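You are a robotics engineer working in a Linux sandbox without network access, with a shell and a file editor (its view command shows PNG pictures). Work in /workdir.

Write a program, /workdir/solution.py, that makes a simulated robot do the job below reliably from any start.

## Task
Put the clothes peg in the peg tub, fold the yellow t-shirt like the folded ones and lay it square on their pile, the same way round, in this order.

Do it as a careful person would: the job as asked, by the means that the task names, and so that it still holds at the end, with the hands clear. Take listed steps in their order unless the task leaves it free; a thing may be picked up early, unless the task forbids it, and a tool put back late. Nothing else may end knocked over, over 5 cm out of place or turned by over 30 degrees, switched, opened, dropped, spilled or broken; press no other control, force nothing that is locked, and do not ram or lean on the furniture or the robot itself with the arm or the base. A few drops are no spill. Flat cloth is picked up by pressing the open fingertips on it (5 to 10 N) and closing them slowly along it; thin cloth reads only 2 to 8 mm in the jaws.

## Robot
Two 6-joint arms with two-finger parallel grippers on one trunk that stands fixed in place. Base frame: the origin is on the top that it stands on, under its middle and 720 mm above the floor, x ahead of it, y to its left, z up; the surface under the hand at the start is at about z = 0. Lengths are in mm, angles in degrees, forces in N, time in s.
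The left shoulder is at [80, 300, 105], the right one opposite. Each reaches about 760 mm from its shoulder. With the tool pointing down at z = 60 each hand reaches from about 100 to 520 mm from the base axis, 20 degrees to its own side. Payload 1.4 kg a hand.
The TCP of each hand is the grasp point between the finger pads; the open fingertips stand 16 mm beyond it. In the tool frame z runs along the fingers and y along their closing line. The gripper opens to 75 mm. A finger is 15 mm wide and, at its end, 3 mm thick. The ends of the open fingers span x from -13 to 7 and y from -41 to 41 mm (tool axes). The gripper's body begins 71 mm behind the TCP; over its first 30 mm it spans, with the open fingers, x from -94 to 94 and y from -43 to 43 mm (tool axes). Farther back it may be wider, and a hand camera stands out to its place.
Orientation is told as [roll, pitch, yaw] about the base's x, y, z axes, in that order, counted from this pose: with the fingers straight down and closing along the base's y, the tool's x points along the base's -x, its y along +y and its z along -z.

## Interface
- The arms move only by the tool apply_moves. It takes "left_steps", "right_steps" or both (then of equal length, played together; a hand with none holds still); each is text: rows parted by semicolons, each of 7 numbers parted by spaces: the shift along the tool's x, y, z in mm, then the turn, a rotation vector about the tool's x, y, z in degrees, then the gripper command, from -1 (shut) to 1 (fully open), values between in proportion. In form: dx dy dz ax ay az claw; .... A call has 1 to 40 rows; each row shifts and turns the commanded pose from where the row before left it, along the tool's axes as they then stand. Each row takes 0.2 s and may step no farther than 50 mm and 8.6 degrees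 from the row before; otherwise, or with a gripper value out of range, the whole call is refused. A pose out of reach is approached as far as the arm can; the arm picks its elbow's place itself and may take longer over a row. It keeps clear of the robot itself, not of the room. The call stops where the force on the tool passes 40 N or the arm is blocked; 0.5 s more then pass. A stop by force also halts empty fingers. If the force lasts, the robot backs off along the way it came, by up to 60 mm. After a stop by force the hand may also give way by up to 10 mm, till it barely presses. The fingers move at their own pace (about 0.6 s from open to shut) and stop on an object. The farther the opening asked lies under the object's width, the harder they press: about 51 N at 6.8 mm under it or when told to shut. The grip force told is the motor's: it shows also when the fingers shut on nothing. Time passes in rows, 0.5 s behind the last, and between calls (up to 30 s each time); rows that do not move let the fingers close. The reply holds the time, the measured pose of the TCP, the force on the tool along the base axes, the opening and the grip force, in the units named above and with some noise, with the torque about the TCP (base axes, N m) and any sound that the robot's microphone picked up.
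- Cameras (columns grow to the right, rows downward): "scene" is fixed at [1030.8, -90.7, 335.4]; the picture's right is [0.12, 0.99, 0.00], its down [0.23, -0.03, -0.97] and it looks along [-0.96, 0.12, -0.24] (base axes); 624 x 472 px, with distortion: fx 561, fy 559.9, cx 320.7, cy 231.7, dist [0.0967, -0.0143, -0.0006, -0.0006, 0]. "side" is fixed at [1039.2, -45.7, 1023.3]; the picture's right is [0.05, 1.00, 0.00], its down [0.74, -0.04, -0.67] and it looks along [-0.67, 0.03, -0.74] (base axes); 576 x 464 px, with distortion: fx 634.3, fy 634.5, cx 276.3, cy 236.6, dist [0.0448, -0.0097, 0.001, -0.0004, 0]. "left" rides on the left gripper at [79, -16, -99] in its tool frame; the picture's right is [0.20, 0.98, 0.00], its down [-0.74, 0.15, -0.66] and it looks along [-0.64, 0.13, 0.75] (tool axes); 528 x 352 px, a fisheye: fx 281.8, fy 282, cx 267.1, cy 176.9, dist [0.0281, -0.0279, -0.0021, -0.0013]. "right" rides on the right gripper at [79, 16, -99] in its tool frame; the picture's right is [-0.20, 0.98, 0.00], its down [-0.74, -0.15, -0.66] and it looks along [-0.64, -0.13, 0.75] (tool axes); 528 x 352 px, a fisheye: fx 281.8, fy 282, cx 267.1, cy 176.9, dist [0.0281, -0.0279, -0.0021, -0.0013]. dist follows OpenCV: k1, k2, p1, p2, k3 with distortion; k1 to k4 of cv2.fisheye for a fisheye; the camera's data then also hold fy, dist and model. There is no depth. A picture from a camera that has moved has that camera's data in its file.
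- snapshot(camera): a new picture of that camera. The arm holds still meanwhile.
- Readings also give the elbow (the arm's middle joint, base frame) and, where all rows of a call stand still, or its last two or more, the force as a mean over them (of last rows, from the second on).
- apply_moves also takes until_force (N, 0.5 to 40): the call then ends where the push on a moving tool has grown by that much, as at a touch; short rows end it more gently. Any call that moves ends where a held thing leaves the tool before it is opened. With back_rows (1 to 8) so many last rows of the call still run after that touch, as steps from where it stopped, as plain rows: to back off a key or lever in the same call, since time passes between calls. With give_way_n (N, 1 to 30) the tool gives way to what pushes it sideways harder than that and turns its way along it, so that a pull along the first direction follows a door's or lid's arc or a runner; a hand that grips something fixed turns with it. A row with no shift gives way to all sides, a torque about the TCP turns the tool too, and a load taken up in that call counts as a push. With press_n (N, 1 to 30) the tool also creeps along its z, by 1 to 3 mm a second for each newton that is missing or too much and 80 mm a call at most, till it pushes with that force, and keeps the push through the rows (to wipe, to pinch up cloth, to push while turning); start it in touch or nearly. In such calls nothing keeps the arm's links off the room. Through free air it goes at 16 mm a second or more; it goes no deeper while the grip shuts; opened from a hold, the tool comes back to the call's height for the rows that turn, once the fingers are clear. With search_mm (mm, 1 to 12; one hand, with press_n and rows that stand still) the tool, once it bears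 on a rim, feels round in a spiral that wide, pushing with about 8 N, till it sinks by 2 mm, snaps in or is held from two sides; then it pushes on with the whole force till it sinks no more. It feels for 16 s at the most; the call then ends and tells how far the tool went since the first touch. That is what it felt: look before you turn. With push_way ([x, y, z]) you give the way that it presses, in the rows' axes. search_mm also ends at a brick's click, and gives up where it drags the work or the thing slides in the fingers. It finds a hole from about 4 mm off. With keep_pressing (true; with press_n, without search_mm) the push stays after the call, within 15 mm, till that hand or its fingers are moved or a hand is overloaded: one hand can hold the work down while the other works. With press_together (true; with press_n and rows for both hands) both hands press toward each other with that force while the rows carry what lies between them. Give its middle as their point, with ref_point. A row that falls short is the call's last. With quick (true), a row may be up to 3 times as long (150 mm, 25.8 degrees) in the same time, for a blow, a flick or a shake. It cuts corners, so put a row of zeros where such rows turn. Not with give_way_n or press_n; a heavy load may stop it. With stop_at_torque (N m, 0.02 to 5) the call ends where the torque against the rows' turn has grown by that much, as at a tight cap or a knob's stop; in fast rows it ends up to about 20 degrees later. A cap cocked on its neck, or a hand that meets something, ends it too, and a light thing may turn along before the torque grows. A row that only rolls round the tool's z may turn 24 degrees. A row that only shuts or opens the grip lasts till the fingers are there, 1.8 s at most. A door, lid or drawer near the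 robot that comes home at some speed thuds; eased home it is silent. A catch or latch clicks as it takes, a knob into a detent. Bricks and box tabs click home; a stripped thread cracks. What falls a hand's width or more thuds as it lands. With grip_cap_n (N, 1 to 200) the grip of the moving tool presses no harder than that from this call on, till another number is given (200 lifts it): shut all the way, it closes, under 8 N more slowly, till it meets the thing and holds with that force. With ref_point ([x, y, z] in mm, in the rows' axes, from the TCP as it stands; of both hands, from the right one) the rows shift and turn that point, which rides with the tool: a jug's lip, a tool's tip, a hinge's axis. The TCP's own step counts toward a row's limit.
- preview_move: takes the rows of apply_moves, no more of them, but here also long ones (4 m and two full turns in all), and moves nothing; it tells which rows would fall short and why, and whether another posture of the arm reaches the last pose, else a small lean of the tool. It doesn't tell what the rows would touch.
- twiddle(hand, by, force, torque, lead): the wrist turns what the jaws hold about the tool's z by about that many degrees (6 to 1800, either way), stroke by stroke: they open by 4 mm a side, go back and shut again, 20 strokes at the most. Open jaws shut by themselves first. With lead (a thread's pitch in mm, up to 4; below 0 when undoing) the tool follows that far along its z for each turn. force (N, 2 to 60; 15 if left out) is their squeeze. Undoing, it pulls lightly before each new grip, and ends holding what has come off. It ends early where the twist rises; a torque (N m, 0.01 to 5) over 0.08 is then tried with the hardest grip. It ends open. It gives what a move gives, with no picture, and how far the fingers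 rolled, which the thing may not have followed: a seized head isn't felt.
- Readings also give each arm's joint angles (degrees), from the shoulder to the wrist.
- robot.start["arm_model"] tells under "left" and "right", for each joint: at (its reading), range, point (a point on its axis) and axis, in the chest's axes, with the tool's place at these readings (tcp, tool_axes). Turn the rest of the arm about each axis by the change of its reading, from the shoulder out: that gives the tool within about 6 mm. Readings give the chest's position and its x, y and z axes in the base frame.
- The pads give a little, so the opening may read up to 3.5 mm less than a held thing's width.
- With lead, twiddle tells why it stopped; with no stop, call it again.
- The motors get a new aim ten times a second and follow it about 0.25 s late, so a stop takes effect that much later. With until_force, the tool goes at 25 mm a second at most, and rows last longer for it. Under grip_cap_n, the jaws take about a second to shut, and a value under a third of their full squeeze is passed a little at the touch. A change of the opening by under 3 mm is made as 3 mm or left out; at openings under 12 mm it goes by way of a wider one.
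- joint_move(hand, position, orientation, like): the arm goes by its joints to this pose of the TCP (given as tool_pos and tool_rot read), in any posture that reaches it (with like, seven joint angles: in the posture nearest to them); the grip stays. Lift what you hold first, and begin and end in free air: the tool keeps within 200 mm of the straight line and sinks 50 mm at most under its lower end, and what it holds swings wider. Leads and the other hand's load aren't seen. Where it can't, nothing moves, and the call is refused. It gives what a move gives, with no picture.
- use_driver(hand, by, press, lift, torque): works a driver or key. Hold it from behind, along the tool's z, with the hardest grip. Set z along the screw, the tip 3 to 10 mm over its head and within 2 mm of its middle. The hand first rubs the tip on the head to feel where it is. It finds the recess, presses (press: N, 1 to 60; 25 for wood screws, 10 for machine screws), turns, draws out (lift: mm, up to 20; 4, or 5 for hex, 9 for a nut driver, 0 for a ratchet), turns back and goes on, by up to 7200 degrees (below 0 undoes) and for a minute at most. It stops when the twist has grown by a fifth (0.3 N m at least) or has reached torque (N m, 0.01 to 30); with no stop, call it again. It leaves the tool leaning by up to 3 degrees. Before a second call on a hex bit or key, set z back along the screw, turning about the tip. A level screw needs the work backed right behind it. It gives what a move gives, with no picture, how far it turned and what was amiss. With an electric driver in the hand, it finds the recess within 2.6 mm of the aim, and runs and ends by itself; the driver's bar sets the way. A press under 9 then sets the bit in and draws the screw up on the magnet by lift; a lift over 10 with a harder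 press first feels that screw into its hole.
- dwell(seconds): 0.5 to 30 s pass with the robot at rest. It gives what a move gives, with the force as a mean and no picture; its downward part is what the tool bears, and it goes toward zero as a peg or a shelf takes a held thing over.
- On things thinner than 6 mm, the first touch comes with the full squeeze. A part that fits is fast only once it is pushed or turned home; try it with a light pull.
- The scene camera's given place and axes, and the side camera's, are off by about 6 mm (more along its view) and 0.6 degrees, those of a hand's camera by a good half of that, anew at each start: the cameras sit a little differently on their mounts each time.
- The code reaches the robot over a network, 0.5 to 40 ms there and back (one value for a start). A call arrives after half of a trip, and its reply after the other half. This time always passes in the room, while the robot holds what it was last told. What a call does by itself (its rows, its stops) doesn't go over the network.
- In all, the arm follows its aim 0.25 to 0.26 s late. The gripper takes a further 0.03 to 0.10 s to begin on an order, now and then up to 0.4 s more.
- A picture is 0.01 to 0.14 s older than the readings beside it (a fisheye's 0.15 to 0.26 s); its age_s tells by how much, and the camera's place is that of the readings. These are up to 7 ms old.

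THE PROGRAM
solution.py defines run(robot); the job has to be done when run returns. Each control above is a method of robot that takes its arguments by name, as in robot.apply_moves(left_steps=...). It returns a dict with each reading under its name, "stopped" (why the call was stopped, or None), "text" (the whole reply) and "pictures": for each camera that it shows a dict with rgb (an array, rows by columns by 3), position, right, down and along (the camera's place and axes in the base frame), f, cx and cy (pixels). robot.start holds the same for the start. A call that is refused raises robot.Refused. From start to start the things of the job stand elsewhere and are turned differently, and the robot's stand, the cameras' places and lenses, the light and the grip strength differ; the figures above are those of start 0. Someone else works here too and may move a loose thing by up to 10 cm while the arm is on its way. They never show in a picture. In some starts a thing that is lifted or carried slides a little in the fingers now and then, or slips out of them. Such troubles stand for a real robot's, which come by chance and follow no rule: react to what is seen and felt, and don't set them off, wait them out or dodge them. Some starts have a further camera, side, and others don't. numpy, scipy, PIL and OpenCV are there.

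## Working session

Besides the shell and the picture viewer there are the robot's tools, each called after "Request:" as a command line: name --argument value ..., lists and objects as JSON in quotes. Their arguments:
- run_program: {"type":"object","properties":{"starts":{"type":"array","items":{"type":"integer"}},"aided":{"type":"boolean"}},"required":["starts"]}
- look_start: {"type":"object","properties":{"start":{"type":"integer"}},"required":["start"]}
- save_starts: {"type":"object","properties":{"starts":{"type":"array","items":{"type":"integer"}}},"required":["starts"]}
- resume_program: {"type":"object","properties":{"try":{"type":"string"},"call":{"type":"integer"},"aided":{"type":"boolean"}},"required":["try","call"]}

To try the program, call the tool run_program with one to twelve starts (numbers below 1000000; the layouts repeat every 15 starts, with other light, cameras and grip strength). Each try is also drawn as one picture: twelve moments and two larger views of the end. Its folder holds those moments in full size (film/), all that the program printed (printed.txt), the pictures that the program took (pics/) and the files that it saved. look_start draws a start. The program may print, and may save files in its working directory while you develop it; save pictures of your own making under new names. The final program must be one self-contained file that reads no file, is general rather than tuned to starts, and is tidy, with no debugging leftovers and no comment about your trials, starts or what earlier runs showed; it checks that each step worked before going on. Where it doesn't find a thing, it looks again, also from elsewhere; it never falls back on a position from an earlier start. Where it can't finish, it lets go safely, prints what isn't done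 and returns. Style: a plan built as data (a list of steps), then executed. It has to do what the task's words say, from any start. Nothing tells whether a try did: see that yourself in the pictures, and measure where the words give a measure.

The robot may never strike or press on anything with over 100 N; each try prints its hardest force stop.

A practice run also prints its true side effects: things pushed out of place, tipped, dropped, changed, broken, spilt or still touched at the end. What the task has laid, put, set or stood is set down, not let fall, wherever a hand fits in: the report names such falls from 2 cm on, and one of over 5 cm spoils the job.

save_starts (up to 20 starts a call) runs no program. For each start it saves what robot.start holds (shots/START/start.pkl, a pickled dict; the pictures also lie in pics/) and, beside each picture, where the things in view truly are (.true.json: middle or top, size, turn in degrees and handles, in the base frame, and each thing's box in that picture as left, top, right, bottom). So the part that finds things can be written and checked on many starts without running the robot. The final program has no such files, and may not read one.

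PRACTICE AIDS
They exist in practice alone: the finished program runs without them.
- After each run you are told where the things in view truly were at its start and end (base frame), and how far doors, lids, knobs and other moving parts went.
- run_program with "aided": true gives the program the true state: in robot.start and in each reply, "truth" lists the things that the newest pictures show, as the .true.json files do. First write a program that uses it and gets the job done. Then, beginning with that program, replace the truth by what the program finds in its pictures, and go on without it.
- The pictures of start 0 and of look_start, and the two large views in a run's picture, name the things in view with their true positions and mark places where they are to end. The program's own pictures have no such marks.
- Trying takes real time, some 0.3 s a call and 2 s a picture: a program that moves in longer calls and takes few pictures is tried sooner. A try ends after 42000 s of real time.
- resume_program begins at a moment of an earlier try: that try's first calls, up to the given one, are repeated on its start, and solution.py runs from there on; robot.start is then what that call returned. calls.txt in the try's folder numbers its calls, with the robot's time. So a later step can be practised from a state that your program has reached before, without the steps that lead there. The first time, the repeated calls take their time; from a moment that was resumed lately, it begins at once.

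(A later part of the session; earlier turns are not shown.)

```bash
cd /workdir; grep -n "== check_pack" runs/080_start250/log.txt | head; awk 'NR>=150' runs/080_start250/log.txt | grep -v "push_pile\|top_of_pile" | sed -n 1,110p | cut -c1-210 | grep -A70 "== check_pack" | head -90
```

```text
129:== check_pack
182:== check_pack
205:== check_pack
228:== check_pack
== check_pack
[197 4259s 264+1.6] find_pack |r [253,-488,390] h-45 t62 lv4 F[-3,0,-8] op48.1
[198 4262s 267+2.4] view |l [276,-44,292] h-178 t38 lv20 F[0,6,-6] op0.0 T [[188,-11,6],[204,54,17],[302,68,8],[332,-15,5],[163,4,7]]
pack [271,18] 7 [215,215] out [-19,9] badge [18,-2] under 234 own [[-86,-19],[-62,43],[37,46],[57,-40]] top 53.0 wide 229 puck 9.2 neck [-109,-1]
== bring_pile
[201 4265s 269+1.4] view |l [303,233,296] h-154 t38 lv21 F[0,-1,1] op0.0 T [[188,-11,6],[204,54,17],[302,68,8],[332,-15,5],[163,4,7]]
TOP rim [-115,-104] [115,104] out 2 rect [1,2] 0 [221,198] badge [22,-5] puck 10.5
SEEN [280,293] -11 true [280,318]-11 [275,311]-9 [277,297]-10
== take_pack
[203 4268s 270+0.9] find_pack |r [253,-488,391] h-45 t63 lv4 F[0,-1,0] op48.1
[204 4269s 271+1.3] view |l [258,-46,290] h-184 t37 lv19 F[0,0,0] op0.0 T [[188,-11,6],[204,54,17],[302,68,8],[332,-15,5],[163,4,7]]
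[206 4273s 274+2.9] take_pack |l [341,192,329] h97 t62 lv-35 F[0,-1,-2] op0.0
[207 4275s 276+1.8] nip |l [209,99,81]e[0,2,3] h7 t6 lv-6 F[1,0,2] op68.1 |r [225,-81,76]e[-5,-1,-2] h7 t5 lv5 F[2,1,2] op68.1
[208 4276s 277+0.8] nip |l [208,99,44]e[0,2,3] h7 t5 lv-5 F[0,0,1] op68.1 |r [225,-79,40]e[-5,0,-1] h7 t5 lv5 F[1,0,4] op68.1
[209 4285s 278+0.7] nip |l [209,96,18]e[0,0,0] h7 t5 lv-5 F[1,0,2] op68.1 |r [230,-80,18]e[1,0,0] h7 t5 lv5 F[0,0,2] op68.1
[210 4417s 280+2.5] nip |l [210,67,-2]e[-3,2,-1] h7 t16 lv-16 F[-1,4,11] op7.8 |r [229,-56,-1]e[3,-8,0] h7 t15 lv15 F[1,-2,10] op8.6
[211 4514s 282+1.6] take_pack |l [214,68,52]e[-1,2,-3] h4 t20 lv-18 F[1,0,-1] op7.3 |r [233,-54,51]e[0,0,-4] h9 t20 lv18 F[0,0,-2] op4.9
[212 4568s 283+1.0] release_pack |l [210,67,23]e[0,-1,4] h6 t21 lv-20 F[2,-3,1] op7.3 |r [230,-58,24]e[1,0,5] h8 t20 lv19 F[-1,-1,2] op4.9
[213 4653s 285+2.2] release_pack |l [203,120,101]e[0,0,-4] h3 t21 lv-14 F[0,2,-4] op48.4 |r [234,-109,102]e[-2,0,-3] h11 t22 lv15 F[1,0,-2] op48.1
P: Trouble: the hands didn't catch all layers of the folded t-shirt.
[214 4654s 286+1.1] recover |l [202,120,149]e[-1,0,-1] h2 t22 lv-14 F[0,3,-4] op48.4
[215 4655s 287+1.2] recover |r [234,-109,150]e[0,0,0] h11 t23 lv15 F[-1,-1,-4] op48.1
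== check_pack
[216 4657s 289+1.5] find_pack |r [259,-492,396] h-45 t63 lv5 F[1,1,1] op48.1
[217 4659s 291+2.4] view |l [266,-45,292] h-178 t38 lv20 F[0,-1,1] op0.0 T [[177,-24,6],[197,50,16],[291,68,11],[323,-17,5],[155,-2,7]]
pack [261,15] 10 [215,215] out [-18,14] badge [19,0] under 234 own [[-90,-24],[-57,45],[39,47],[55,-43]] top 58.0 wide 234 puck 8.5 neck [-107,2]
== bring_pile
[220 4664s 294+1.5] view |l [307,234,297] h-148 t38 lv21 F[0,-4,5] op0.0 T [[177,-24,6],[197,50,16],[291,68,11],[323,-17,5],[155,-2,7]]
TOP rim [-116,-104] [114,103] out 2 rect [0,1] 0 [221,198] badge [21,-6] puck 10.8
SEEN [280,293] -12 true [280,318]-11 [275,311]-9 [277,297]-10
== take_pack
[222 4666s 294+1.0] find_pack |r [257,-491,396] h-45 t63 lv5 F[2,0,1] op48.1
[223 4667s 296+1.3] view |l [245,-47,290] h-184 t38 lv20 F[0,2,-2] op0.0 T [[177,-24,6],[197,50,16],[291,68,11],[323,-17,5],[155,-2,7]]
[225 4671s 299+2.9] take_pack |l [342,189,329] h97 t62 lv-35 F[4,4,4] op0.0
[226 4673s 300+1.8] nip |l [194,84,81]e[-1,0,3] h10 t6 lv-6 F[2,-2,3] op68.1 |r [224,-88,79]e[-2,1,1] h10 t6 lv6 F[2,0,2] op68.1
[227 4674s 301+0.7] nip |l [193,84,42]e[-2,-1,1] h10 t5 lv-5 F[0,0,3] op68.1 |r [223,-90,42]e[-2,-2,1] h10 t5 lv5 F[2,0,2] op68.1
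[228 4680s 302+0.8] nip |l [195,85,18]e[0,0,0] h10 t5 lv-5 F[-1,0,1] op68.1 |r [226,-88,18]e[0,0,0] h10 t5 lv5 F[1,1,1] op68.1
[229 4807s 304+2.5] nip |l [200,58,-2]e[-1,6,-1] h10 t16 lv-16 F[-1,2,11] op7.8 |r [222,-62,-1]e[2,-5,-1] h9 t15 lv15 F[0,-3,10] op8.1
[230 5021s 306+1.6] take_pack |l [203,61,52]e[-1,3,-3] h7 t20 lv-18 F[0,0,-2] op7.3 |r [225,-60,52]e[-2,0,-3] h13 t20 lv18 F[0,-1,-1] op4.9
[231 5176s 307+1.0] release_pack |l [201,59,23]e[1,-1,4] h9 t20 lv-20 F[-3,0,1] op7.3 |r [223,-63,23]e[1,0,4] h11 t20 lv20 F[-1,0,2] op4.9
[232 5279s 309+2.1] release_pack |l [191,110,102]e[1,-1,-3] h6 t22 lv-14 F[0,4,-3] op48.1 |r [233,-115,100]e[2,0,-5] h14 t22 lv15 F[-3,0,-4] op48.1
P: Trouble: the hands didn't catch all layers of the folded t-shirt.
[233 5280s 310+1.2] recover |l [193,110,150]e[1,0,0] h5 t22 lv-15 F[-2,2,-6] op48.1
[234 5281s 312+1.2] recover |r [232,-114,147]e[0,1,-3] h14 t22 lv15 F[-4,-4,-5] op48.1
== check_pack
[235 5283s 313+1.5] find_pack |r [251,-491,394] h-45 t62 lv4 F[2,0,-5] op48.1
[236 5285s 315+2.3] view |l [249,-46,291] h-184 t38 lv20 F[1,-4,5] op0.0 T [[171,-32,6],[196,46,15],[285,72,10],[313,-20,7],[152,-2,7]]
pack [255,13] 12 [209,215] out [-19,16] badge [19,3] under 234 own [[-92,-27],[-52,45],[41,52],[50,-44]] top 68.0 wide 237 puck 11.4 neck [-104,6]
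P: Trouble: the folded t-shirt isn't of the size of those on the pile.
[238 5288s 317+1.6] recover |l [249,-45,290]e[0,1,-1] h-184 t38 lv19 F[0,-1,1] op44.5
[239 5289s 318+1.1] recover |r [249,-492,395]e[-1,-1,1] h-45 t62 lv5 F[1,1,-1] op48.1
== make_way
[240 5290s 319+1.2] view |l [340,123,285] h-163 t32 lv11 F[2,-5,6] op44.5 T [[171,-32,6],[196,46,15],[285,72,10],[313,-20,7],[152,-2,7]]
[242 5292s 320+1.2] view |l [299,231,296] h-154 t38 lv20 F[-1,-1,1] op44.5 T [[171,-32,6],[196,46,15],[285,72,10],[313,-20,7],[152,-2,7]]
PUSH [281,292] -11 -> [317,483] -3
[250 5415s 341+1.1] view |l [383,459,290] h-99 t37 lv21 F[-6,0,-6] op0.0 T [[170,-33,6],[194,46,15],[286,73,7],[313,-20,7],[150,-3,7]]
TOP rim [-132,-116] [105,93] out 18 rect [-13,-14] -5 [222,200] badge [8,-23] puck 10.5
SEEN [303,468] -8 true [297,488]-7 [294,483]-5 [297,471]-6
== spread_shirt
[252 5419s 344+2.8] overlook |l [340,191,328] h97 t62 lv-35 F[-2,-2,-2] op74.9 |r [334,-200,329] h-100 t61 lv35 F[2,-3,4] op74.9 T [[170,-33,6],[194,46,15],[286,73,7],[313,-20,7],[150,-3,7]]
fit None face -1 hem None
[255 5423s 346+2.1] lay_by_corner |l [273,476,375] h39 t59 lv-1 F[1,-3,-5] op74.9
[256 5425s 348+1.6] nip |r [331,-96,77]e[1,2,1] h0 t4 lv4 F[-2,-1,0] op52.0
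[257 5432s 348+0.7] nip |r [331,-97,41]e[1,1,1] h0 t4 lv4 F[3,2,2] op52.0
[258 5454s 349+0.7] nip |r [330,-99,17]e[0,-1,0] h0 t3 lv3 F[2,1,1] op52.0
[259 5514s 351+2.0] nip |r [329,-81,-4]e[-1,-7,-2] h0 t2 lv2 F[-3,-4,6] op0.0
[260 5552s 352+1.4] nip |r [329,-86,34]e[0,0,-3] h-0 t3 lv3 F[0,1,-2] op52.0
[261 5575s 353+0.8] nip |r [332,-85,22]e[2,1,6] h0 t3 lv3 F[5,4,2] op52.0
[262 5635s 355+1.9] nip |r [328,-67,-1]e[-2,-5,3] h0 t4 lv4 F[-4,-4,8] op0.0
[263 5678s 356+1.4] nip |r [329,-75,32]e[-1,-1,-4] h-0 t3 lv3 F[-5,-2,-2] op51.7
[264 5684s 357+0.7] nip |r [331,-74,23]e[1,0,7] h0 t4 lv3 F[5,4,2] op51.7
[265 5732s 359+2.0] nip |r [329,-55,-2]e[-1,-5,6] h0 t3 lv3 F[-4,-7,9] op0.0
[266 5772s 360+1.3] nip |r [328,-60,33]e[-2,2,-3] h0 t4 lv4 F[6,5,1] op52.0
P: The t-shirt is taken up anew: the right hand caught no cloth.
[267 5778s 362+1.2] recover |l [271,479,377]e[-2,3,1] h39 t59 lv-2 F[1,-1,-2] op74.9
[268 5780s 363+1.5] recover |r [326,-60,145]e[-2,0,-5] h1 t10 lv8 F[-7,-5,-5] op52.0
[269 5781s 365+1.8] overlook |l [341,190,330] h97 t63 lv-35 F[-1,-1,0] op74.9 |r [338,-200,327] h-100 t60 lv34 F[2,-1,1] op74.9 T [[171,-30,6],[189,50,16],[283,85,7],[311,21,8],[152,-7,8]]
fit None face -1 hem None
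[272 5785s 367+1.9] lay_by_corner |l [273,475,371] h39 t58 lv-1 F[2,-1,-4] op74.9
[273 5788s 370+2.8] nip |r [178,-84,82]e[-1,0,1] h148 t11 lv-11 F[0,0,3] op66.0
[274 5789s 370+0.8] nip |r [177,-85,44]e[-2,-1,0] h148 t10 lv-10 F[1,1,1] op66.0
[275 5790s 371+0.7] nip |r [178,-83,22]e[-1,1,1] h148 t10 lv-10 F[0,0,4] op66.0
[276 5838s 373+1.9] nip |r [198,-58,0]e[3,-1,1] h148 t10 lv-10 F[-2,-2,9] op6.5
[277 5873s 374+1.2] take_up |r [196,-58,118]e[-2,0,-2] h148 t12 lv-12 F[-3,-3,-4] op6.0
[278 6003s 378+4.1] take_far_end |r [297,-261,247]e[0,-1,-2] h27 t33 lv-11 F[3,2,5] op6.0
[279 6042s 380+1.8] view |l [285,140,230] h96 t31 lv-4 F[1,0,0] op74.9 T [[310,-240,237],[239,-264,8],[342,-194,17],[288,-245,73],[295,-237,216]]
[281 6071s 381+1.2] view |l [301,-26,223] h67 t30 lv-7 F[-3,1,-2] op74.9 T [[310,-240,237],[239,-264,8],[342,-194,17],[288,-245,73],[295,-237,216]]
[286 6168s 386+4.5] nip left hand out of reach, approached as far as the arm can: row 1 (row 1: the arm would meet the other arm; short by 14.0 mm and 18.0 degrees) |l [285,-130,150]e[6,31,69] h-96 t22 lv4 F[2,
P: The t-shirt is taken up anew: a move was cut short (out of reach).
```

```bash
cd /workdir; cat dev/src/b_hands.py; cat dev/pick.py
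```

```text
@dataclass
class Way:
    """A waypoint: where the fingertips and the tool's axes truly are to be, or else joint readings."""
    tip: object = None
    tool: object = None
    opening: float = None
    joints: object = None
    press: float = 0.0  # N, downward
    rows: int = 1


def way(xy, z, heading, tilt=0.0, lean=0.0, roll=0.0, **more):
    return Way(at_height(xy, z), tool_axes(heading, tilt, lean, roll), **more)


def width(opening):
    """The opening to command: a narrow one shuts the jaws."""
    return min(opening, OPEN) if opening >= SHUT else 0.0


def split_rows(rows, parts):
    """The same motion, with each row cut into so many equal parts."""
    return np.array([np.r_[Rotation.from_rotvec(-row[3:] * k / n, degrees=True).apply(row[:3]), row[3:]] / n
                     for row, n in zip(rows, parts) for k in range(n)])


class Hands:
    """Moves both hands through waypoints and takes pictures with their cameras."""

    def __init__(self, robot):
        self.robot = robot
        self.reading = dict(robot.start)
        chest = np.array(robot.start["chest position"])
        self.arms = {h: Arm(robot.start["arm_model"][h], chest) for h in HANDS}
        self.command = {h: self.read(h) for h in HANDS}
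        self.settled = {h: 1 for h in HANDS}
        self.mounts = {h: self.mount(h, Picture(robot.start["pictures"][h])) for h in HANDS}
        self.lag = {h: np.zeros(6) for h in HANDS}
        self.aperture = {h: OPEN for h in HANDS}

    def read(self, hand):
        angles = Rotation.from_euler("xyz", self.reading[hand + "_tool_rot"], degrees=True)
        return np.array(self.reading[hand + "_tool_pos"], float), angles.as_matrix() @ DOWN

    def mount(self, hand, picture):
        """The camera's place and axes in the tool frame."""
        tcp, tool = self.read(hand)
        return (picture.position - tcp) @ tool, picture.axes @ tool

    def joints(self, hand):
        return np.array(self.reading[hand + "_joint angles"])[self.arms[hand].used]

    def pose(self, hand):
        return self.arms[hand].true_pose(*self.read(hand))

    def tip(self, hand):
        tcp, tool = self.pose(hand)
        return tcp + tool @ TIP

    def heading(self, hand):
        """The heading of the closing line, counted from the arm's azimuth so as not to wrap."""
        tcp, tool = self.pose(hand)
        azimuth = self.arms[hand].azimuth(tcp)
        return azimuth + wrap(bearing(tool[:, 1]) - 90 - azimuth)

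    def opening(self, hand):
        return self.reading[hand + "_opening"]

    def shifted(self, hand, shift, **more):
        """A waypoint beside the hand's present place."""
        return Way(self.tip(hand) + shift, self.pose(hand)[1], **more)

    def aloft(self, hand, xy, z, heading, **more):
        """A waypoint with the fingers swung outward as far as suits the height."""
        swing = np.interp(z, [40, 220, 400, 480, 600], [0, 28, 62, 80, 95])
        return Way(at_height(xy, z), swung(tool_axes(heading), self.arms[hand].azimuth(xy), swing), **more)

    def target(self, hand, way, fine):
        """The pose to command for a waypoint."""
        arm = self.arms[hand]
        if way.joints is not None:
            return arm.forward(way.joints)[:2]
        tip, tool = way.tip, way.tool
        tcp, leaned = arm.within_reach(tip - tool @ TIP, tool)
        tcp, tool = arm.read_pose(tcp + (tool - leaned) @ TIP, leaned)
        extra = self.lag[hand] * fine
        if way.press:
            joints = arm.inverse(tcp, tool)[0]
            give = arm.yielding(joints, tip, [0, 0, -way.press])
            extra = extra + np.r_[give[:3] + np.cross(give[3:], tcp - tip), give[3:]]
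        return arm.within_reach(tcp + extra[:3], Rotation.from_rotvec(extra[3:]).as_matrix() @ tool)

    def stretch(self, hand, start, end, way, count):
        """The rows that lead from one pose to the next."""
        arm = self.arms[hand]
        first, last = arm.inverse(*start)[0], arm.inverse(*end)[0]
        poses = [arm.blend(start, end, share) if way.joints is None else arm.forward(first + (last - first) * share)
                 for share in np.arange(1, count) / count]
        poses = [start, *poses, end]
        return np.array([np.r_[a[1].T @ (b[0] - a[0]), np.degrees(rotation_vector(a[1].T @ b[1]))]
                         for a, b in zip(poses, poses[1:])])

    def move(self, ways, speed=230.0, rest=0, fine=False, touching=False, **options):
        """Plays the waypoints of one or both hands together; tells whether they got through.

        With `fine` the hands also make up for the lag that their last free move left."""
        for _ in range(4):
            rows, marks = self.rows(ways, speed, fine, options.get("quick"))
            for hand in ways:
                rows[hand] += [[0.0] * 6 + [self.aperture[hand]]] * rest
            ended = self.play(rows, options)
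            for hand in ways:
                self.take_stock(hand, ended is None, fine or touching, touching)
            if ended is None:
                return True
            done = int(np.searchsorted(marks, ended, "right"))
            if self.reading["stopped"] or done == len(marks):
                return not self.reading["stopped"]
            ways = {hand: listed[done:] for hand, listed in ways.items()}
        return False

    def rows(self, ways, speed, fine, quick):
        """Each hand's rows for the waypoints, and the number of the row that ends each waypoint."""
        limits = (148.0, 25.5) if quick else (49.5, 8.5)
        rows, counts = {h: [] for h in ways}, []
        for together in zip(*ways.values()):
            ends, count = {}, max(way.rows for way in together)
            for hand, way in zip(ways, together):
                ends[hand] = self.command[hand]
                self.arms[hand].opening = width(max(self.aperture[hand], way.opening or 0))
                if way.tip is not None or way.joints is not None:
                    ends[hand] = self.target(hand, way, fine)
                count = max(count, int(np.ceil(norm(ends[hand][0] - self.command[hand][0]) / (speed * 0.2))))
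            for _ in range(3):
                steps = {h: self.stretch(h, self.command[h], ends[h], way, count) for h, way in zip(ways, together)}
                excess = np.max([np.linalg.norm(s.reshape(-1, 2, 3), axis=2) / limits for s in steps.values()], (0, 2))
                if excess.max() <= 1:
                    break
                count = max(count + 1, int(np.ceil(excess.sum())))
            steps = {h: split_rows(s, np.maximum(np.int32(np.ceil(excess)), 1)) for h, s in steps.items()}
            count = max(map(len, steps.values()))
            counts.append(count)
            for hand, way in zip(ways, together):
                before = self.aperture[hand]
                self.aperture[hand] = before if way.opening is None else way.opening
                openings = np.linspace(before, self.aperture[hand], count + 1)[1:]
                rows[hand] += np.c_[steps[hand], openings if way.rows > 1 else [openings[-1]] * count].tolist()
                self.command[hand], self.arms[hand].opening = ends[hand], OPEN
        return rows, np.cumsum(counts)

    def play(self, rows, options):
        """Sends the rows; gives the number of the row that ended them early, if one did."""
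        for first in range(0, max(map(len, rows.values())), 40):
            steps = {hand + "_steps": "; ".join(
                " ".join(f"{v:.3f}" for v in [*row[:6], 2 * width(row[6]) / OPEN - 1])
                for row in listed[first:first + 40]) for hand, listed in rows.items()}
            self.reading = self.robot.apply_moves(**steps, **options)
            short = re.search(r"out of reach.*?rows? (\d+)", self.reading["text"])
            if short or self.reading["stopped"]:
                return first + (int(short[1]) if short else 0)
        return None

    def take_stock(self, hand, through, biased, touching):
        """Keeps track of the commanded pose, which the robot doesn't tell, and of the hand's lag behind it."""
        tcp, tool = self.read(hand)
        if not through:
            self.command[hand], self.settled[hand], self.lag[hand] = (tcp, tool), 1, np.zeros(6)
            return
        command_tcp, command_tool = self.command[hand]
        lag = np.r_[command_tcp - tcp, rotation_vector(command_tool @ tool.T)]
        if not biased:
            self.settled[hand] += 1
            drift = lag / self.settled[hand]
            self.command[hand] = command_tcp - drift[:3], Rotation.from_rotvec(-drift[3:]).as_matrix() @ command_tool
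            lag = lag - drift
        if not touching:
            self.lag[hand] = lag

    def vantage(self, hand, spot, height, table, offset, opening):
        """Joint readings that put the camera over a spot, with the spot clear of the fingers in its picture."""
        arm, (position, axes) = self.arms[hand], self.mounts[hand]
        eye = at_height(spot[:2] + np.asarray(offset), spot[2] + height)
        gaze = (spot - eye) / norm(spot - eye)
        aim = [0, -0.3, 1] if opening > 50 else [-0.55, -0.25, 1]
        tool = Rotation.align_vectors([gaze], [aim @ axes])[0]
        tools = (Rotation.from_rotvec(np.radians(np.r_[0:360:6])[:, None] * gaze) * tool).as_matrix()
        tcps = eye - tools @ position
        joints, margin = arm.inverse(tcps, tools)
        wrists = tcps - tools @ arm.hand
        to_wall = np.min([table.size[1] / 2 - table.local(points)[:, 1] for points in (tcps, wrists)], 0)
        cost = np.abs(joints - self.joints(hand)).max(1) + 50 * np.maximum(MARGIN + 5 - margin, 0) + 5 * np.maximum(150 - to_wall, 0)
        best = cost.argmin()
        return arm.inverse(*arm.within_reach(tcps[best], tools[best]))[0]

    def picture(self, hand):
        """A picture of a hand's camera, with the camera where it truly is."""
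        picture = Picture(self.robot.snapshot(camera=hand)["pictures"][hand])
        picture.joints, picture.hand = self.joints(hand), hand
        picture.correct(self.arms[hand].error(picture.joints, picture.position, camera=True))
        picture.free = clear_of_fingers(picture, *self.pose(hand), self.opening(hand))
        return picture


def clear_of_fingers(picture, tcp, tool, opening):
    """The pixels that the camera's own gripper doesn't hide."""
    finger = np.array([[8, 0, 16], [-13, 0, 16], [8, 4, 16], [-13, 4, 16], [9, 22, -66], [-30, -4, -58], [-30, 22, -66]])
    parts = [(finger + [0, opening / 2, 0]) * [1, side, 1] for side in (1, -1)]
    hidden = np.zeros(picture.rgb.shape[:2], np.uint8)
    for part in parts:
        pixels = picture.project(tcp + part @ tool.T)
        cv2.fillConvexPoly(hidden, cv2.convexHull(np.int32(pixels[pixels[:, 0] > -50])), 1)
    height, width = hidden.shape
    hidden[int(0.83 * height):, int(0.15 * width):int(0.85 * width)] = 1
    return cv2.dilate(hidden, cv2.getStructuringElement(cv2.MORPH_ELLIPSE, (17, 17))) == 0
# pick.py run start:index ... : orthos of the index-th overlook ; env X window, R res, C columns
exec(open('/workdir/dev/off.py').read())
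run=sys.argv[1]; ims=[]; res=float(os.environ.get('R',1.4)); C=int(os.environ.get('C',3))
X=[int(v) for v in os.environ.get('X','30,600,-300,340').split(',')]
for a in sys.argv[2:]:
    s,*ks=a.split(':'); d=f'{run}_start{s}'; P=load(d)
    G=[g for g in groups_of(P)[int(os.environ.get('SKIP',8)):] if len(g)==2 and {p.hand for p in g}=={'left','right'}]
    for k in ks:
        if not -len(G)<=int(k)<len(G): continue
        im=ortho(G[int(k)],*X,res=res,z=float(os.environ.get('Z',3))); cv2.putText(im,f'{s}:{k}',(5,18),0,.6,(255,255,255),2); ims.append(im)
while len(ims)%C: ims.append(ims[0]*0)
cv2.imwrite('/workdir/view/a.png',np.vstack([np.hstack(ims[i:i+C]) for i in range(0,len(ims),C)]))
```

```bash
cd /workdir; cat dev/laystat.py; python3 dev/laystat.py '0[67]*_*' | cut -c1-200 | tail -70; sed -n 129,181p runs/080_start250/log.txt | grep -v "push_pile\|top_of_pile" | cut -c1-200 | tail -22; grep -h -A12 "== take_pack" runs/080_*/log.txt | grep "take_pack |l.*|r" | cut -c1-170
```

```text
import sys,re,glob,ast,numpy as np
for d in sorted(sum([glob.glob(f'/workdir/runs/{r}') for r in sys.argv[1:]],[])):
    L=open(d+'/log.txt').read().split('\n'); pack=''
    for i,l in enumerate(L):
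        if l.startswith('pack '): pack=l
        if l.startswith('== lay_on_pile'):
            out=[]
            for x in L[i+1:]:
                if x.startswith('=='): break
                if x.startswith('P:'): out.append(x[11:50])
                m=re.match(r'\[.*?\] (\w+)',x)
                if m and m[1] in('nip','lay_on_pile'):
                    op=re.findall(r'op([\d.]+)',x)
                    if min(map(float,op))<30: out.append(m[1][0]+'/'.join(op))
            p=re.search(r'(\[\d+,\d+\]) out.*under (\d+) own (\[\[.*?\],\[.*?\])',pack)
            print(d[-12:],p and p.groups(),' '.join(out))
061_start166 ('[221,229]', '149', '[[-39,-38],[-69,64]') l0.0 n7.1/8.3 l6.9/7.0 l6.9/6.9 l6.9/6.9 l6.9/6.9
062_start166 None l0.0 n7.6/7.8 l7.1/6.3 l7.1/6.3 l7.1/6.3 l7.1/6.3
063_start174 ('[224,219]', '219', '[[-91,-70],[-58,46]') l0.0 n7.8/6.0 l7.0/3.4 l7.0/3.4 l7.0/3.4 l7.0/3.4
064_start174 None l0.0 n6.8/6.8 n8.1/4.7 n7.8/4.4
065_start174 None l0.0 n7.3/7.8 l7.0/7.3 l7.0/7.3 l7.0/7.3
066_start174 None l0.0 n7.3/7.5 l7.0/7.3 l7.0/7.3 l7.0/7.0 l7.0/7.0
067_start174 None l0.0 n7.0/7.8 l6.8/7.5 l6.8/7.3 l6.8/7.3 l6.8/7.3
068_start174 None l0.0 n7.3/7.3 l7.0/7.0 l7.0/7.0 l7.0/7.0
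069_start174 None l0.0 n7.3/7.5 l7.0/7.3 l7.0/7.3 l7.0/7.3
070_start180 ('[229,215]', '230', '[[-81,-68],[-88,53]') l0.0 n8.5/7.5 l8.2/7.0 l8.2/7.0 l8.2/7.0
070_start181 ('[218,216]', '227', '[[-103,-87],[-86,61]') l0.0 n7.2/8.7 l7.2/8.7 l7.2/8.4 l7.2/8.4
070_start182 ('[226,214]', '233', '[[-96,-64],[-66,41]') l0.0 n7.4/7.8 l6.9/7.6 l6.9/7.6 l6.9/7.6
070_start183 ('[227,220]', '219', '[[-86,-48],[-71,25]') l0.0 n7.0/7.0 l6.7/6.7 l6.7/6.7 l6.7/6.7
070_start184 ('[224,222]', '208', '[[-76,-36],[-78,44]') l0.0 n6.4/8.6 l6.1/8.3 l6.1/8.0 l6.1/8.0
070_start185 ('[226,220]', '212', '[[-72,-57],[-74,73]') l0.0 n9.0/8.4 l8.6/8.0 l8.5/7.8 l8.5/7.6
070_start191 ('[225,232]', '209', '[[-89,-73],[-82,61]') l0.0 n8.4/7.9 l8.2/7.4 l8.2/7.4 l8.2/7.4
070_start192 ('[218,230]', '167', '[[-56,-45],[-68,65]') l0.0 n8.4/7.0 l7.8/6.7 l7.8/6.5 l7.8/6.5
070_start193 ('[229,227]', '172', '[[-70,-88],[-80,64]') l0.0 n8.5/8.5 l8.3/8.3 l8.3/8.1 l8.3/8.1
070_start194 ('[224,216]', '217', '[[-94,-86],[-71,51]') l0.0 n8.2/7.8 l7.5/7.5 l7.5/7.5 l7.5/7.5
075_start195 ('[234,229]', '231', '[[-79,-47],[-68,43]') l0.0 n8.3/7.7 l8.3/7.0 l8.0/7.0 l8.0/7.0
075_start199 ('[223,221]', '183', '[[-49,-41],[-48,46]') l0.0 n8.8/7.9 l8.5/7.3 l8.4/7.2 l8.4/7.2
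075_start201 ('[233,197]', '234', '[[-78,-43],[-56,26]') l0.0 n7.8/8.6 l7.4/8.2 l7.2/8.0 l7.2/7.8
075_start202 ('[243,213]', '201', '[[-79,-48],[-29,47]') l0.0 n10.0/8.0 l9.8/7.8 l9.5/7.8 l9.5/7.8
075_start203 ('[232,211]', '236', '[[-77,-17],[-82,59]') l0.0 n9.5/6.6 l9.2/6.2 l9.0/6.2 l9.0/6.2
075_start206 ('[228,225]', '221', '[[-79,-44],[-71,43]') l0.0 n7.0/6.8 l6.8/6.5 l6.8/6.5 l6.8/6.5
075_start209 ('[224,214]', '202', '[[-77,-29],[-73,43]') l0.0 n8.3/5.1 l8.0/5.0 l8.0/5.0 l7.8/5.0
075_start217 ('[218,209]', '214', '[[-86,-51],[-78,38]') l0.0 n8.4/7.8 l8.1/7.6 l8.1/7.3 l7.8/7.3
075_start220 ('[234,227]', '236', '[[-70,-48],[-90,44]') l0.0 n6.7/7.8 l5.2/7.0 l5.2/7.0 l5.2/7.0
077_start226 ('[229,207]', '236', '[[-90,-34],[-76,30]') l0.0 n8.9/7.4 l8.6/7.2 l8.6/7.2 l8.6/7.2
077_start227 ('[224,208]', '221', '[[-89,-56],[-58,55]') l0.0 n8.4/7.3 l8.1/6.8 l7.9/6.8 l7.9/6.8
077_start228 ('[225,229]', '219', '[[-87,-38],[-80,57]') l0.0 n8.6/8.9 l8.4/5.7 l8.1/5.4 l8.1/5.4
077_start230 ('[228,235]', '172', '[[-41,-28],[-47,56]') l0.0 n7.7/8.2 l7.5/4.4  the folded t-shirt has come undone.
077_start230 ('[231,223]', '170', '[[-53,-56],[-25,67]') l0.0 n8.0/4.9  the hands didn't catch all layers of t
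077_start230 ('[226,218]', '198', '[[-65,-57],[-69,54]') l0.0 n7.8/7.8 l7.7/4.1  the folded t-shirt has come undone.
077_start232 ('[236,206]', '236', '[[-79,-31],[-92,52]') l0.0 n6.8/7.0 l6.6/6.6 l6.6/6.6 l6.6/6.6
077_start234 ('[225,228]', '218', '[[-88,-50],[-62,57]') l0.0 n9.1/6.2 l8.8/6.0 l8.8/5.2 l8.8/5.2
077_start235 ('[227,225]', '233', '[[-103,-62],[-84,58]') l0.0 n5.3/7.4 l5.0/7.2 l4.8/7.0 l4.8/7.0
077_start239 ('[236,219]', '232', '[[-86,-55],[-82,29]') l0.0 n7.4/8.1 l6.8/7.8 l6.8/7.8 l6.8/7.8
077_start241 ('[224,219]', '236', '[[-96,-37],[-72,38]') l0.0 n8.6/6.9 l8.0/6.6 l7.9/6.5 l7.9/6.5
077_start250 ('[221,229]', '235', '[[-90,-23],[-60,51]') l0.0 n8.1/4.7  the hands didn't catch all layers of t
077_start250 ('[226,224]', '234', '[[-84,-38],[-78,42]') l0.0 n7.0/6.5 l6.8/6.5 l6.8/6.2 l6.8/6.2
077_start254 ('[234,207]', '236', '[[-77,-38],[-73,38]') l0.0 n8.1/6.0 l7.8/5.8 l7.8/5.7 l7.8/5.7
PUSH [180,544] -1 -> [313,518] -5
[174 3879s 230+3.0] view |l [385,508,294] h-87 t37 lv21 F[6,0,6] op0.0 T [[201,3,6],[208,59,16],[315,43,5],[343,-8,6],[164,5,7]]
TOP rim [-116,-98] [115,112] out 8 rect [0,7] -2 [221,201] badge [20,-1] puck 12.5
SEEN [311,523] -7 true [308,546]-6 [303,536]-3 [305,526]-4
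PUSH [311,523] -7 -> [300,299] -15
[182 3906s 246+2.6] view |l [336,241,293] h-141 t37 lv21 F[0,1,-2] op0.0 T [[201,3,6],[208,59,16],[315,43,5],[343,-8,6],[164,5,7]]
TOP rim [-135,-119] [97,94] out 21 rect [-16,-10] 3 [221,199] badge [5,-16] puck 11.2
SEEN [280,293] -12 true [280,318]-11 [275,311]-9 [277,297]-10
== take_pack
[184 3908s 246+0.9] find_pack |r [253,-489,393] h-45 t62 lv4 F[0,0,0] op22.4
[185 3910s 248+1.4] view |l [270,-38,293] h-184 t38 lv19 F[-1,1,-2] op0.0 T [[201,3,6],[208,59,16],[315,43,5],[343,-8,6],[164,5,7]]
[187 3914s 251+2.9] take_pack |l [341,189,329] h97 t62 lv-35 F[-2,-4,-4] op0.0
[188 3915s 252+1.7] nip |l [215,105,79]e[0,-1,1] h5 t5 lv-5 F[1,0,1] op68.1 |r [233,-71,81]e[2,2,3] h6 t5 lv5 F[4,2,2] op67.9
[189 3916s 253+0.8] nip |l [215,106,43]e[0,0,2] h5 t5 lv-5 F[-1,-1,3] op68.1 |r [231,-71,43]e[0,2,2] h5 t5 lv5 F[2,1,2] op67.9
[190 3928s 254+0.7] nip |l [213,106,18]e[-1,0,-1] h5 t5 lv-5 F[0,1,2] op68.1 |r [230,-74,18]e[-1,-1,0] h5 t5 lv5 F[0,0,2] op67.9
[191 4037s 256+2.0] nip |l [215,82,-3]e[-3,8,-2] h5 t15 lv-15 F[0,3,11] op7.0 |r [228,-46,-1]e[1,-5,0] h5 t16 lv16 F[0,-3,11] op6.2
[192 4120s 257+1.2] take_pack |l [219,82,53]e[0,1,-2] h2 t20 lv-18 F[2,1,-3] op6.5 |r [232,-44,52]e[-2,1,-3] h8 t20 lv19 F[2,1,-2] op4.9
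[193 4170s 258+0.9] release_pack |l [214,83,22]e[0,-1,3] h4 t20 lv-20 F[-2,-1,1] op6.5 |r [228,-49,22]e[-1,-1,3] h6 t20 lv19 F[-1,1,1] op4.9
[194 4255s 260+2.5] release_pack |l [210,136,103]e[0,1,-2] h1 t22 lv-15 F[1,0,-2] op47.6 |r [236,-99,103]e[2,1,-2] h10 t22 lv15 F[5,2,4] op48.1
P: Trouble: the hands didn't catch all layers of the folded t-shirt.
[195 4257s 262+1.1] recover |l [207,137,151]e[-2,0,1] h1 t22 lv-15 F[0,1,-4] op47.6
[196 4258s 263+1.2] recover |r [236,-98,148]e[0,1,-2] h10 t22 lv16 F[-1,-2,-4] op48.1
[192 4120s 257+1.2] take_pack |l [219,82,53]e[0,1,-2] h2 t20 lv-18 F[2,1,-3] op6.5 |r [232,-44,52]e[-2,1,-3] h8 t20 lv19 F[2,1,-2] op4.9
[211 4514s 282+1.6] take_pack |l [214,68,52]e[-1,2,-3] h4 t20 lv-18 F[1,0,-1] op7.3 |r [233,-54,51]e[0,0,-4] h9 t20 lv18 F[0,0,-2] op4.9
[230 5021s 306+1.6] take_pack |l [203,61,52]e[-1,3,-3] h7 t20 lv-18 F[0,0,-2] op7.3 |r [225,-60,52]e[-2,0,-3] h13 t20 lv18 F[0,-1,-1] op4.9
[170 3868s 228+1.2] take_pack |l [217,45,53]e[-1,-1,-2] h-5 t20 lv-19 F[1,0,-1] op7.2 |r [211,-87,52]e[-1,0,-3] h0 t20 lv19 F[2,0,-1] op7.4
[331 7065s 433+1.2] take_pack |l [217,49,51]e[-2,1,-4] h-2 t20 lv-19 F[1,1,-3] op7.2 |r [217,-67,52]e[0,-2,-3] h2 t20 lv18 F[-4,-3,-3] op8.4
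[166 3780s 217+1.2] take_pack |l [214,51,52]e[0,2,-3] h-3 t20 lv-18 F[6,-4,0] op7.7 |r [215,-65,51]e[-1,0,-4] h2 t20 lv19 F[0,-1,-2] op7.0
[176 4140s 231+1.2] take_pack |l [227,54,52]e[-1,1,-3] h-6 t20 lv-18 F[-2,2,-3] op8.2 |r [223,-59,52]e[1,-1,-3] h-0 t20 lv18 F[0,0,-2] op8.4
[328 7879s 432+1.1] take_pack |l [219,45,53]e[-1,3,-2] h-8 t19 lv-18 F[4,-4,-1] op8.5 |r [211,-63,53]e[-1,-3,-2] h-3 t20 lv18 F[-3,-2,-4] op6.7
[189 3954s 251+1.2] take_pack |l [215,44,53]e[1,1,-2] h2 t20 lv-19 F[4,-5,2] op6.5 |r [219,-64,52]e[1,-1,-3] h6 t20 lv19 F[0,2,-1] op7.2
[192 4011s 250+1.1] take_pack |l [219,52,53]e[-2,1,-2] h-3 t20 lv-18 F[2,-4,1] op7.5 |r [223,-65,52]e[-1,-3,-3] h2 t20 lv19 F[-4,-3,-3] op6.2
```

```bash
cd /workdir; grep -n -B14 -A12 "isn't to be seen" runs/080_start280/log.txt | cut -c1-230; for s in 256 265 269 280; do echo; echo $s; grep "^P:\|^pack\|^== \|^fit" runs/080_start$s/log.txt | cut -c1-110 | tr '\n' '|' | sed 's/== //g' | cut -c1-1500; done
```

```text
177-P: The t-shirt is taken up anew: the right hand caught no cloth.
178-[198 4940s 253+1.2] recover |l [273,472,378]e[1,0,0] h39 t58 lv-2 F[-1,0,-2] op75.1
179-[199 4990s 254+1.6] recover |r [350,-112,148]e[0,1,-2] h29 t8 lv3 F[6,2,2] op51.9
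180-[200 4992s 256+1.9] overlook |l [340,189,334] h97 t63 lv-35 F[-3,1,-2] op75.1 |r [334,-195,337] h-100 t61 lv34 F[-1,1,-1] op75.1 T [[168,-35,18],[202,25,7],[321,69,6],[302,-48,36],[160,-27,18]]
181-fit None face -1 hem None
182-[203 4996s 258+2.0] lay_by_corner |l [274,471,377] h39 t58 lv-2 F[0,-1,-3] op75.1
183-[204 4998s 261+2.6] nip |r [168,-68,85]e[1,-1,3] h120 t10 lv-10 F[0,1,3] op66.1
184-[205 4999s 262+0.7] nip |r [167,-68,46]e[0,-1,2] h120 t10 lv-10 F[0,-1,3] op66.1
185-[206 5009s 262+0.7] nip |r [167,-68,22]e[0,-1,0] h120 t10 lv-10 F[0,0,3] op66.1
186-[207 5089s 264+1.9] nip |r [194,-53,6]e[1,-1,7] h121 t11 lv-11 F[-3,2,13] op4.9
187-[208 5133s 266+1.2] take_up |r [195,-53,117]e[0,0,-3] h119 t12 lv-10 F[-2,-2,-4] op4.9
188-[209 5283s 270+4.1] take_far_end |r [299,-257,250]e[-2,3,1] h27 t33 lv-10 F[3,2,5] op4.1
189-[210 5352s 271+1.7] view |l [291,137,234] h97 t31 lv-4 F[0,0,1] op75.1 T [[321,-246,272],[302,-196,42],[278,-205,11],[316,-291,111],[325,-246,275]]
190-[212 5395s 273+1.3] view |l [307,-30,232] h67 t30 lv-7 F[-7,2,-6] op75.1 T [[321,-246,272],[302,-196,42],[278,-205,11],[316,-291,111],[325,-246,275]]
191:P: The t-shirt is taken up anew: the t-shirt isn't to be seen.
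192-[214 5479s 274+1.9] recover |r [301,-200,52]e[2,0,7] h1 t2 lv1 F[-4,-1,0] op3.8
193-[215 5532s 276+1.1] recover |l [308,-30,233]e[1,0,1] h67 t31 lv-7 F[-2,1,-1] op75.1
194-[216 5606s 278+2.1] recover |r [302,-200,150]e[1,0,0] h0 t4 lv2 F[-5,-1,-4] op44.9
195-[217 5634s 279+1.7] overlook |l [341,187,331] h97 t62 lv-34 F[-1,-2,-2] op75.1 |r [335,-196,336] h-100 t61 lv34 F[0,0,0] op74.8 T [[323,-191,88],[329,-145,2],[292,-204,7],[273,-208,36],[332,-188,96]]
196-fit None face 1 hem None
197-[220 5638s 281+2.0] lay_by_corner |l [272,471,377] h39 t58 lv-1 F[0,2,2] op75.1
198-[221 5639s 283+1.3] nip |r [402,-199,81]e[1,1,4] h-69 t3 lv-3 F[8,1,2] op51.9
199-[222 5652s 284+0.8] nip |r [402,-200,43]e[1,0,3] h-69 t3 lv-3 F[5,1,2] op51.9
200-[223 5677s 284+0.7] nip |r [401,-199,19]e[0,0,2] h-69 t3 lv-3 F[-5,0,2] op51.9
201-[224 5792s 287+2.5] nip |r [384,-205,7]e[6,3,8] h-70 t1 lv-1 F[2,0,12] op4.3
202-[225 5837s 288+1.1] take_up |r [383,-206,118]e[-1,-1,-2] h-70 t12 lv12 F[6,1,2] op4.3
203-[226 5971s 292+4.3] take_far_end |r [300,-259,249]e[-1,1,0] h27 t33 lv-10 F[4,2,4] op4.1

256
whole|look_round|find_the_pile|put_peg_in_tub|make_room|make_way|spread_shirt|fit None face 1 hem None|fit ends face -1 hem ('[419,57]', -173, 332)|fold_sides|draw_collar_in|P: variant 1|fold_in_half|check_pack|pack [266,7] 1 [238,202] out [-16,6] badge [44,-10] under 236 own [[-80,-27],[-73,37],[-7,-33],[-5,50]] top 43|P: Trouble: the folded t-shirt's front doesn't lie square on top.|make_way|spread_shirt|fit None face -1 hem None|fit ends face 1 hem None|fit ends face 1 hem ('[408,12]', 179, 344)|fold_sides|draw_collar_in|P: variant 0|fold_in_half|check_pack|pack [272,-11] -2 [224,218] out [-19,14] badge [7,9] under 236 own [[-67,-21],[-78,43],[-15,-24],[-7,23]] top |P: Trouble: the folded t-shirt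 isn't of the size of those on the pile.|make_way|spread_shirt|fit None face -1 hem None|put_pile_back|put_tub_back|clear_hands|

265
whole|look_round|find_the_pile|put_peg_in_tub|make_room|make_way|spread_shirt|fit None face 1 hem None|fit ends face 1 hem None|fit ends face -1 hem None|fold_sides|draw_collar_in|P: variant 1|fold_in_half|check_pack|pack [283,12] 3 [223,247] out [-26,10] badge [24,8] under 236 own [[-74,-26],[-87,46],[-1,0],[47,-128]] top 44|P: Trouble: the folded t-shirt isn't of the size of those on the pile.|make_way|spread_shirt|fit None face -1 hem None|fit ends face 1 hem None|fit ends face 1 hem ('[382,15]', 179, 350)|put_pile_back|put_tub_back|clear_hands|

269
whole|look_round|find_the_pile|put_peg_in_tub|make_room|make_way|spread_shirt|fit None face 1 hem None|fit ends face 1 hem ('[419,-14]', 178, 356)|fold_sides|draw_collar_in|P: variant 0|fold_in_half|check_pack|pack [269,-11] 0 [222,203] out [-12,10] badge [18,10] under 230 own [[-69,-24],[-72,40],[-19,-9],[-12,-23]] to|P: Trouble: the folded t-shirt's collar doesn't lie smooth.|make_way|spread_shirt|fit None face -1 hem None|fit ends face 1 hem None|fit ends face 1 hem ('[361,-110]', 158, 367)|put_pile_back|P: Trouble: the pile doesn't stand where it should.|put_pile_back|P: Trouble: the pile doesn't stand where it should.|put_pile_back|P: Trouble: the pile doesn't stand where it should.|put_tub_back|clear_hands|

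280
whole|look_round|find_the_pile|put_peg_in_tub|make_room|make_way|spread_shirt|fit None face 1 hem None|fit ends face 1 hem None|fit ends face 1 hem ('[372,24]', -180, 364)|fold_sides|draw_collar_in|P: variant 1|fold_in_half|check_pack|pack [278,-8] -4 [231,222] out [-24,13] badge [32,-23] under 234 own [[-106,-36],[-77,26],[40,78],[28,-50]] to|P: Trouble: the folded t-shirt isn't of the size of those on the pile.|make_way|spread_shirt|fit None face -1 hem None|P: The t-shirt is taken up anew: the right hand caught no cloth.|fit None face -1 hem None|P: The t-shirt is taken up anew: the t-shirt isn't to be seen.|fit None face 1 hem None|fit ends face 1 hem ('[387,-12]', 178, 368)|put_pile_back|put_tub_back|clear_hands|
```

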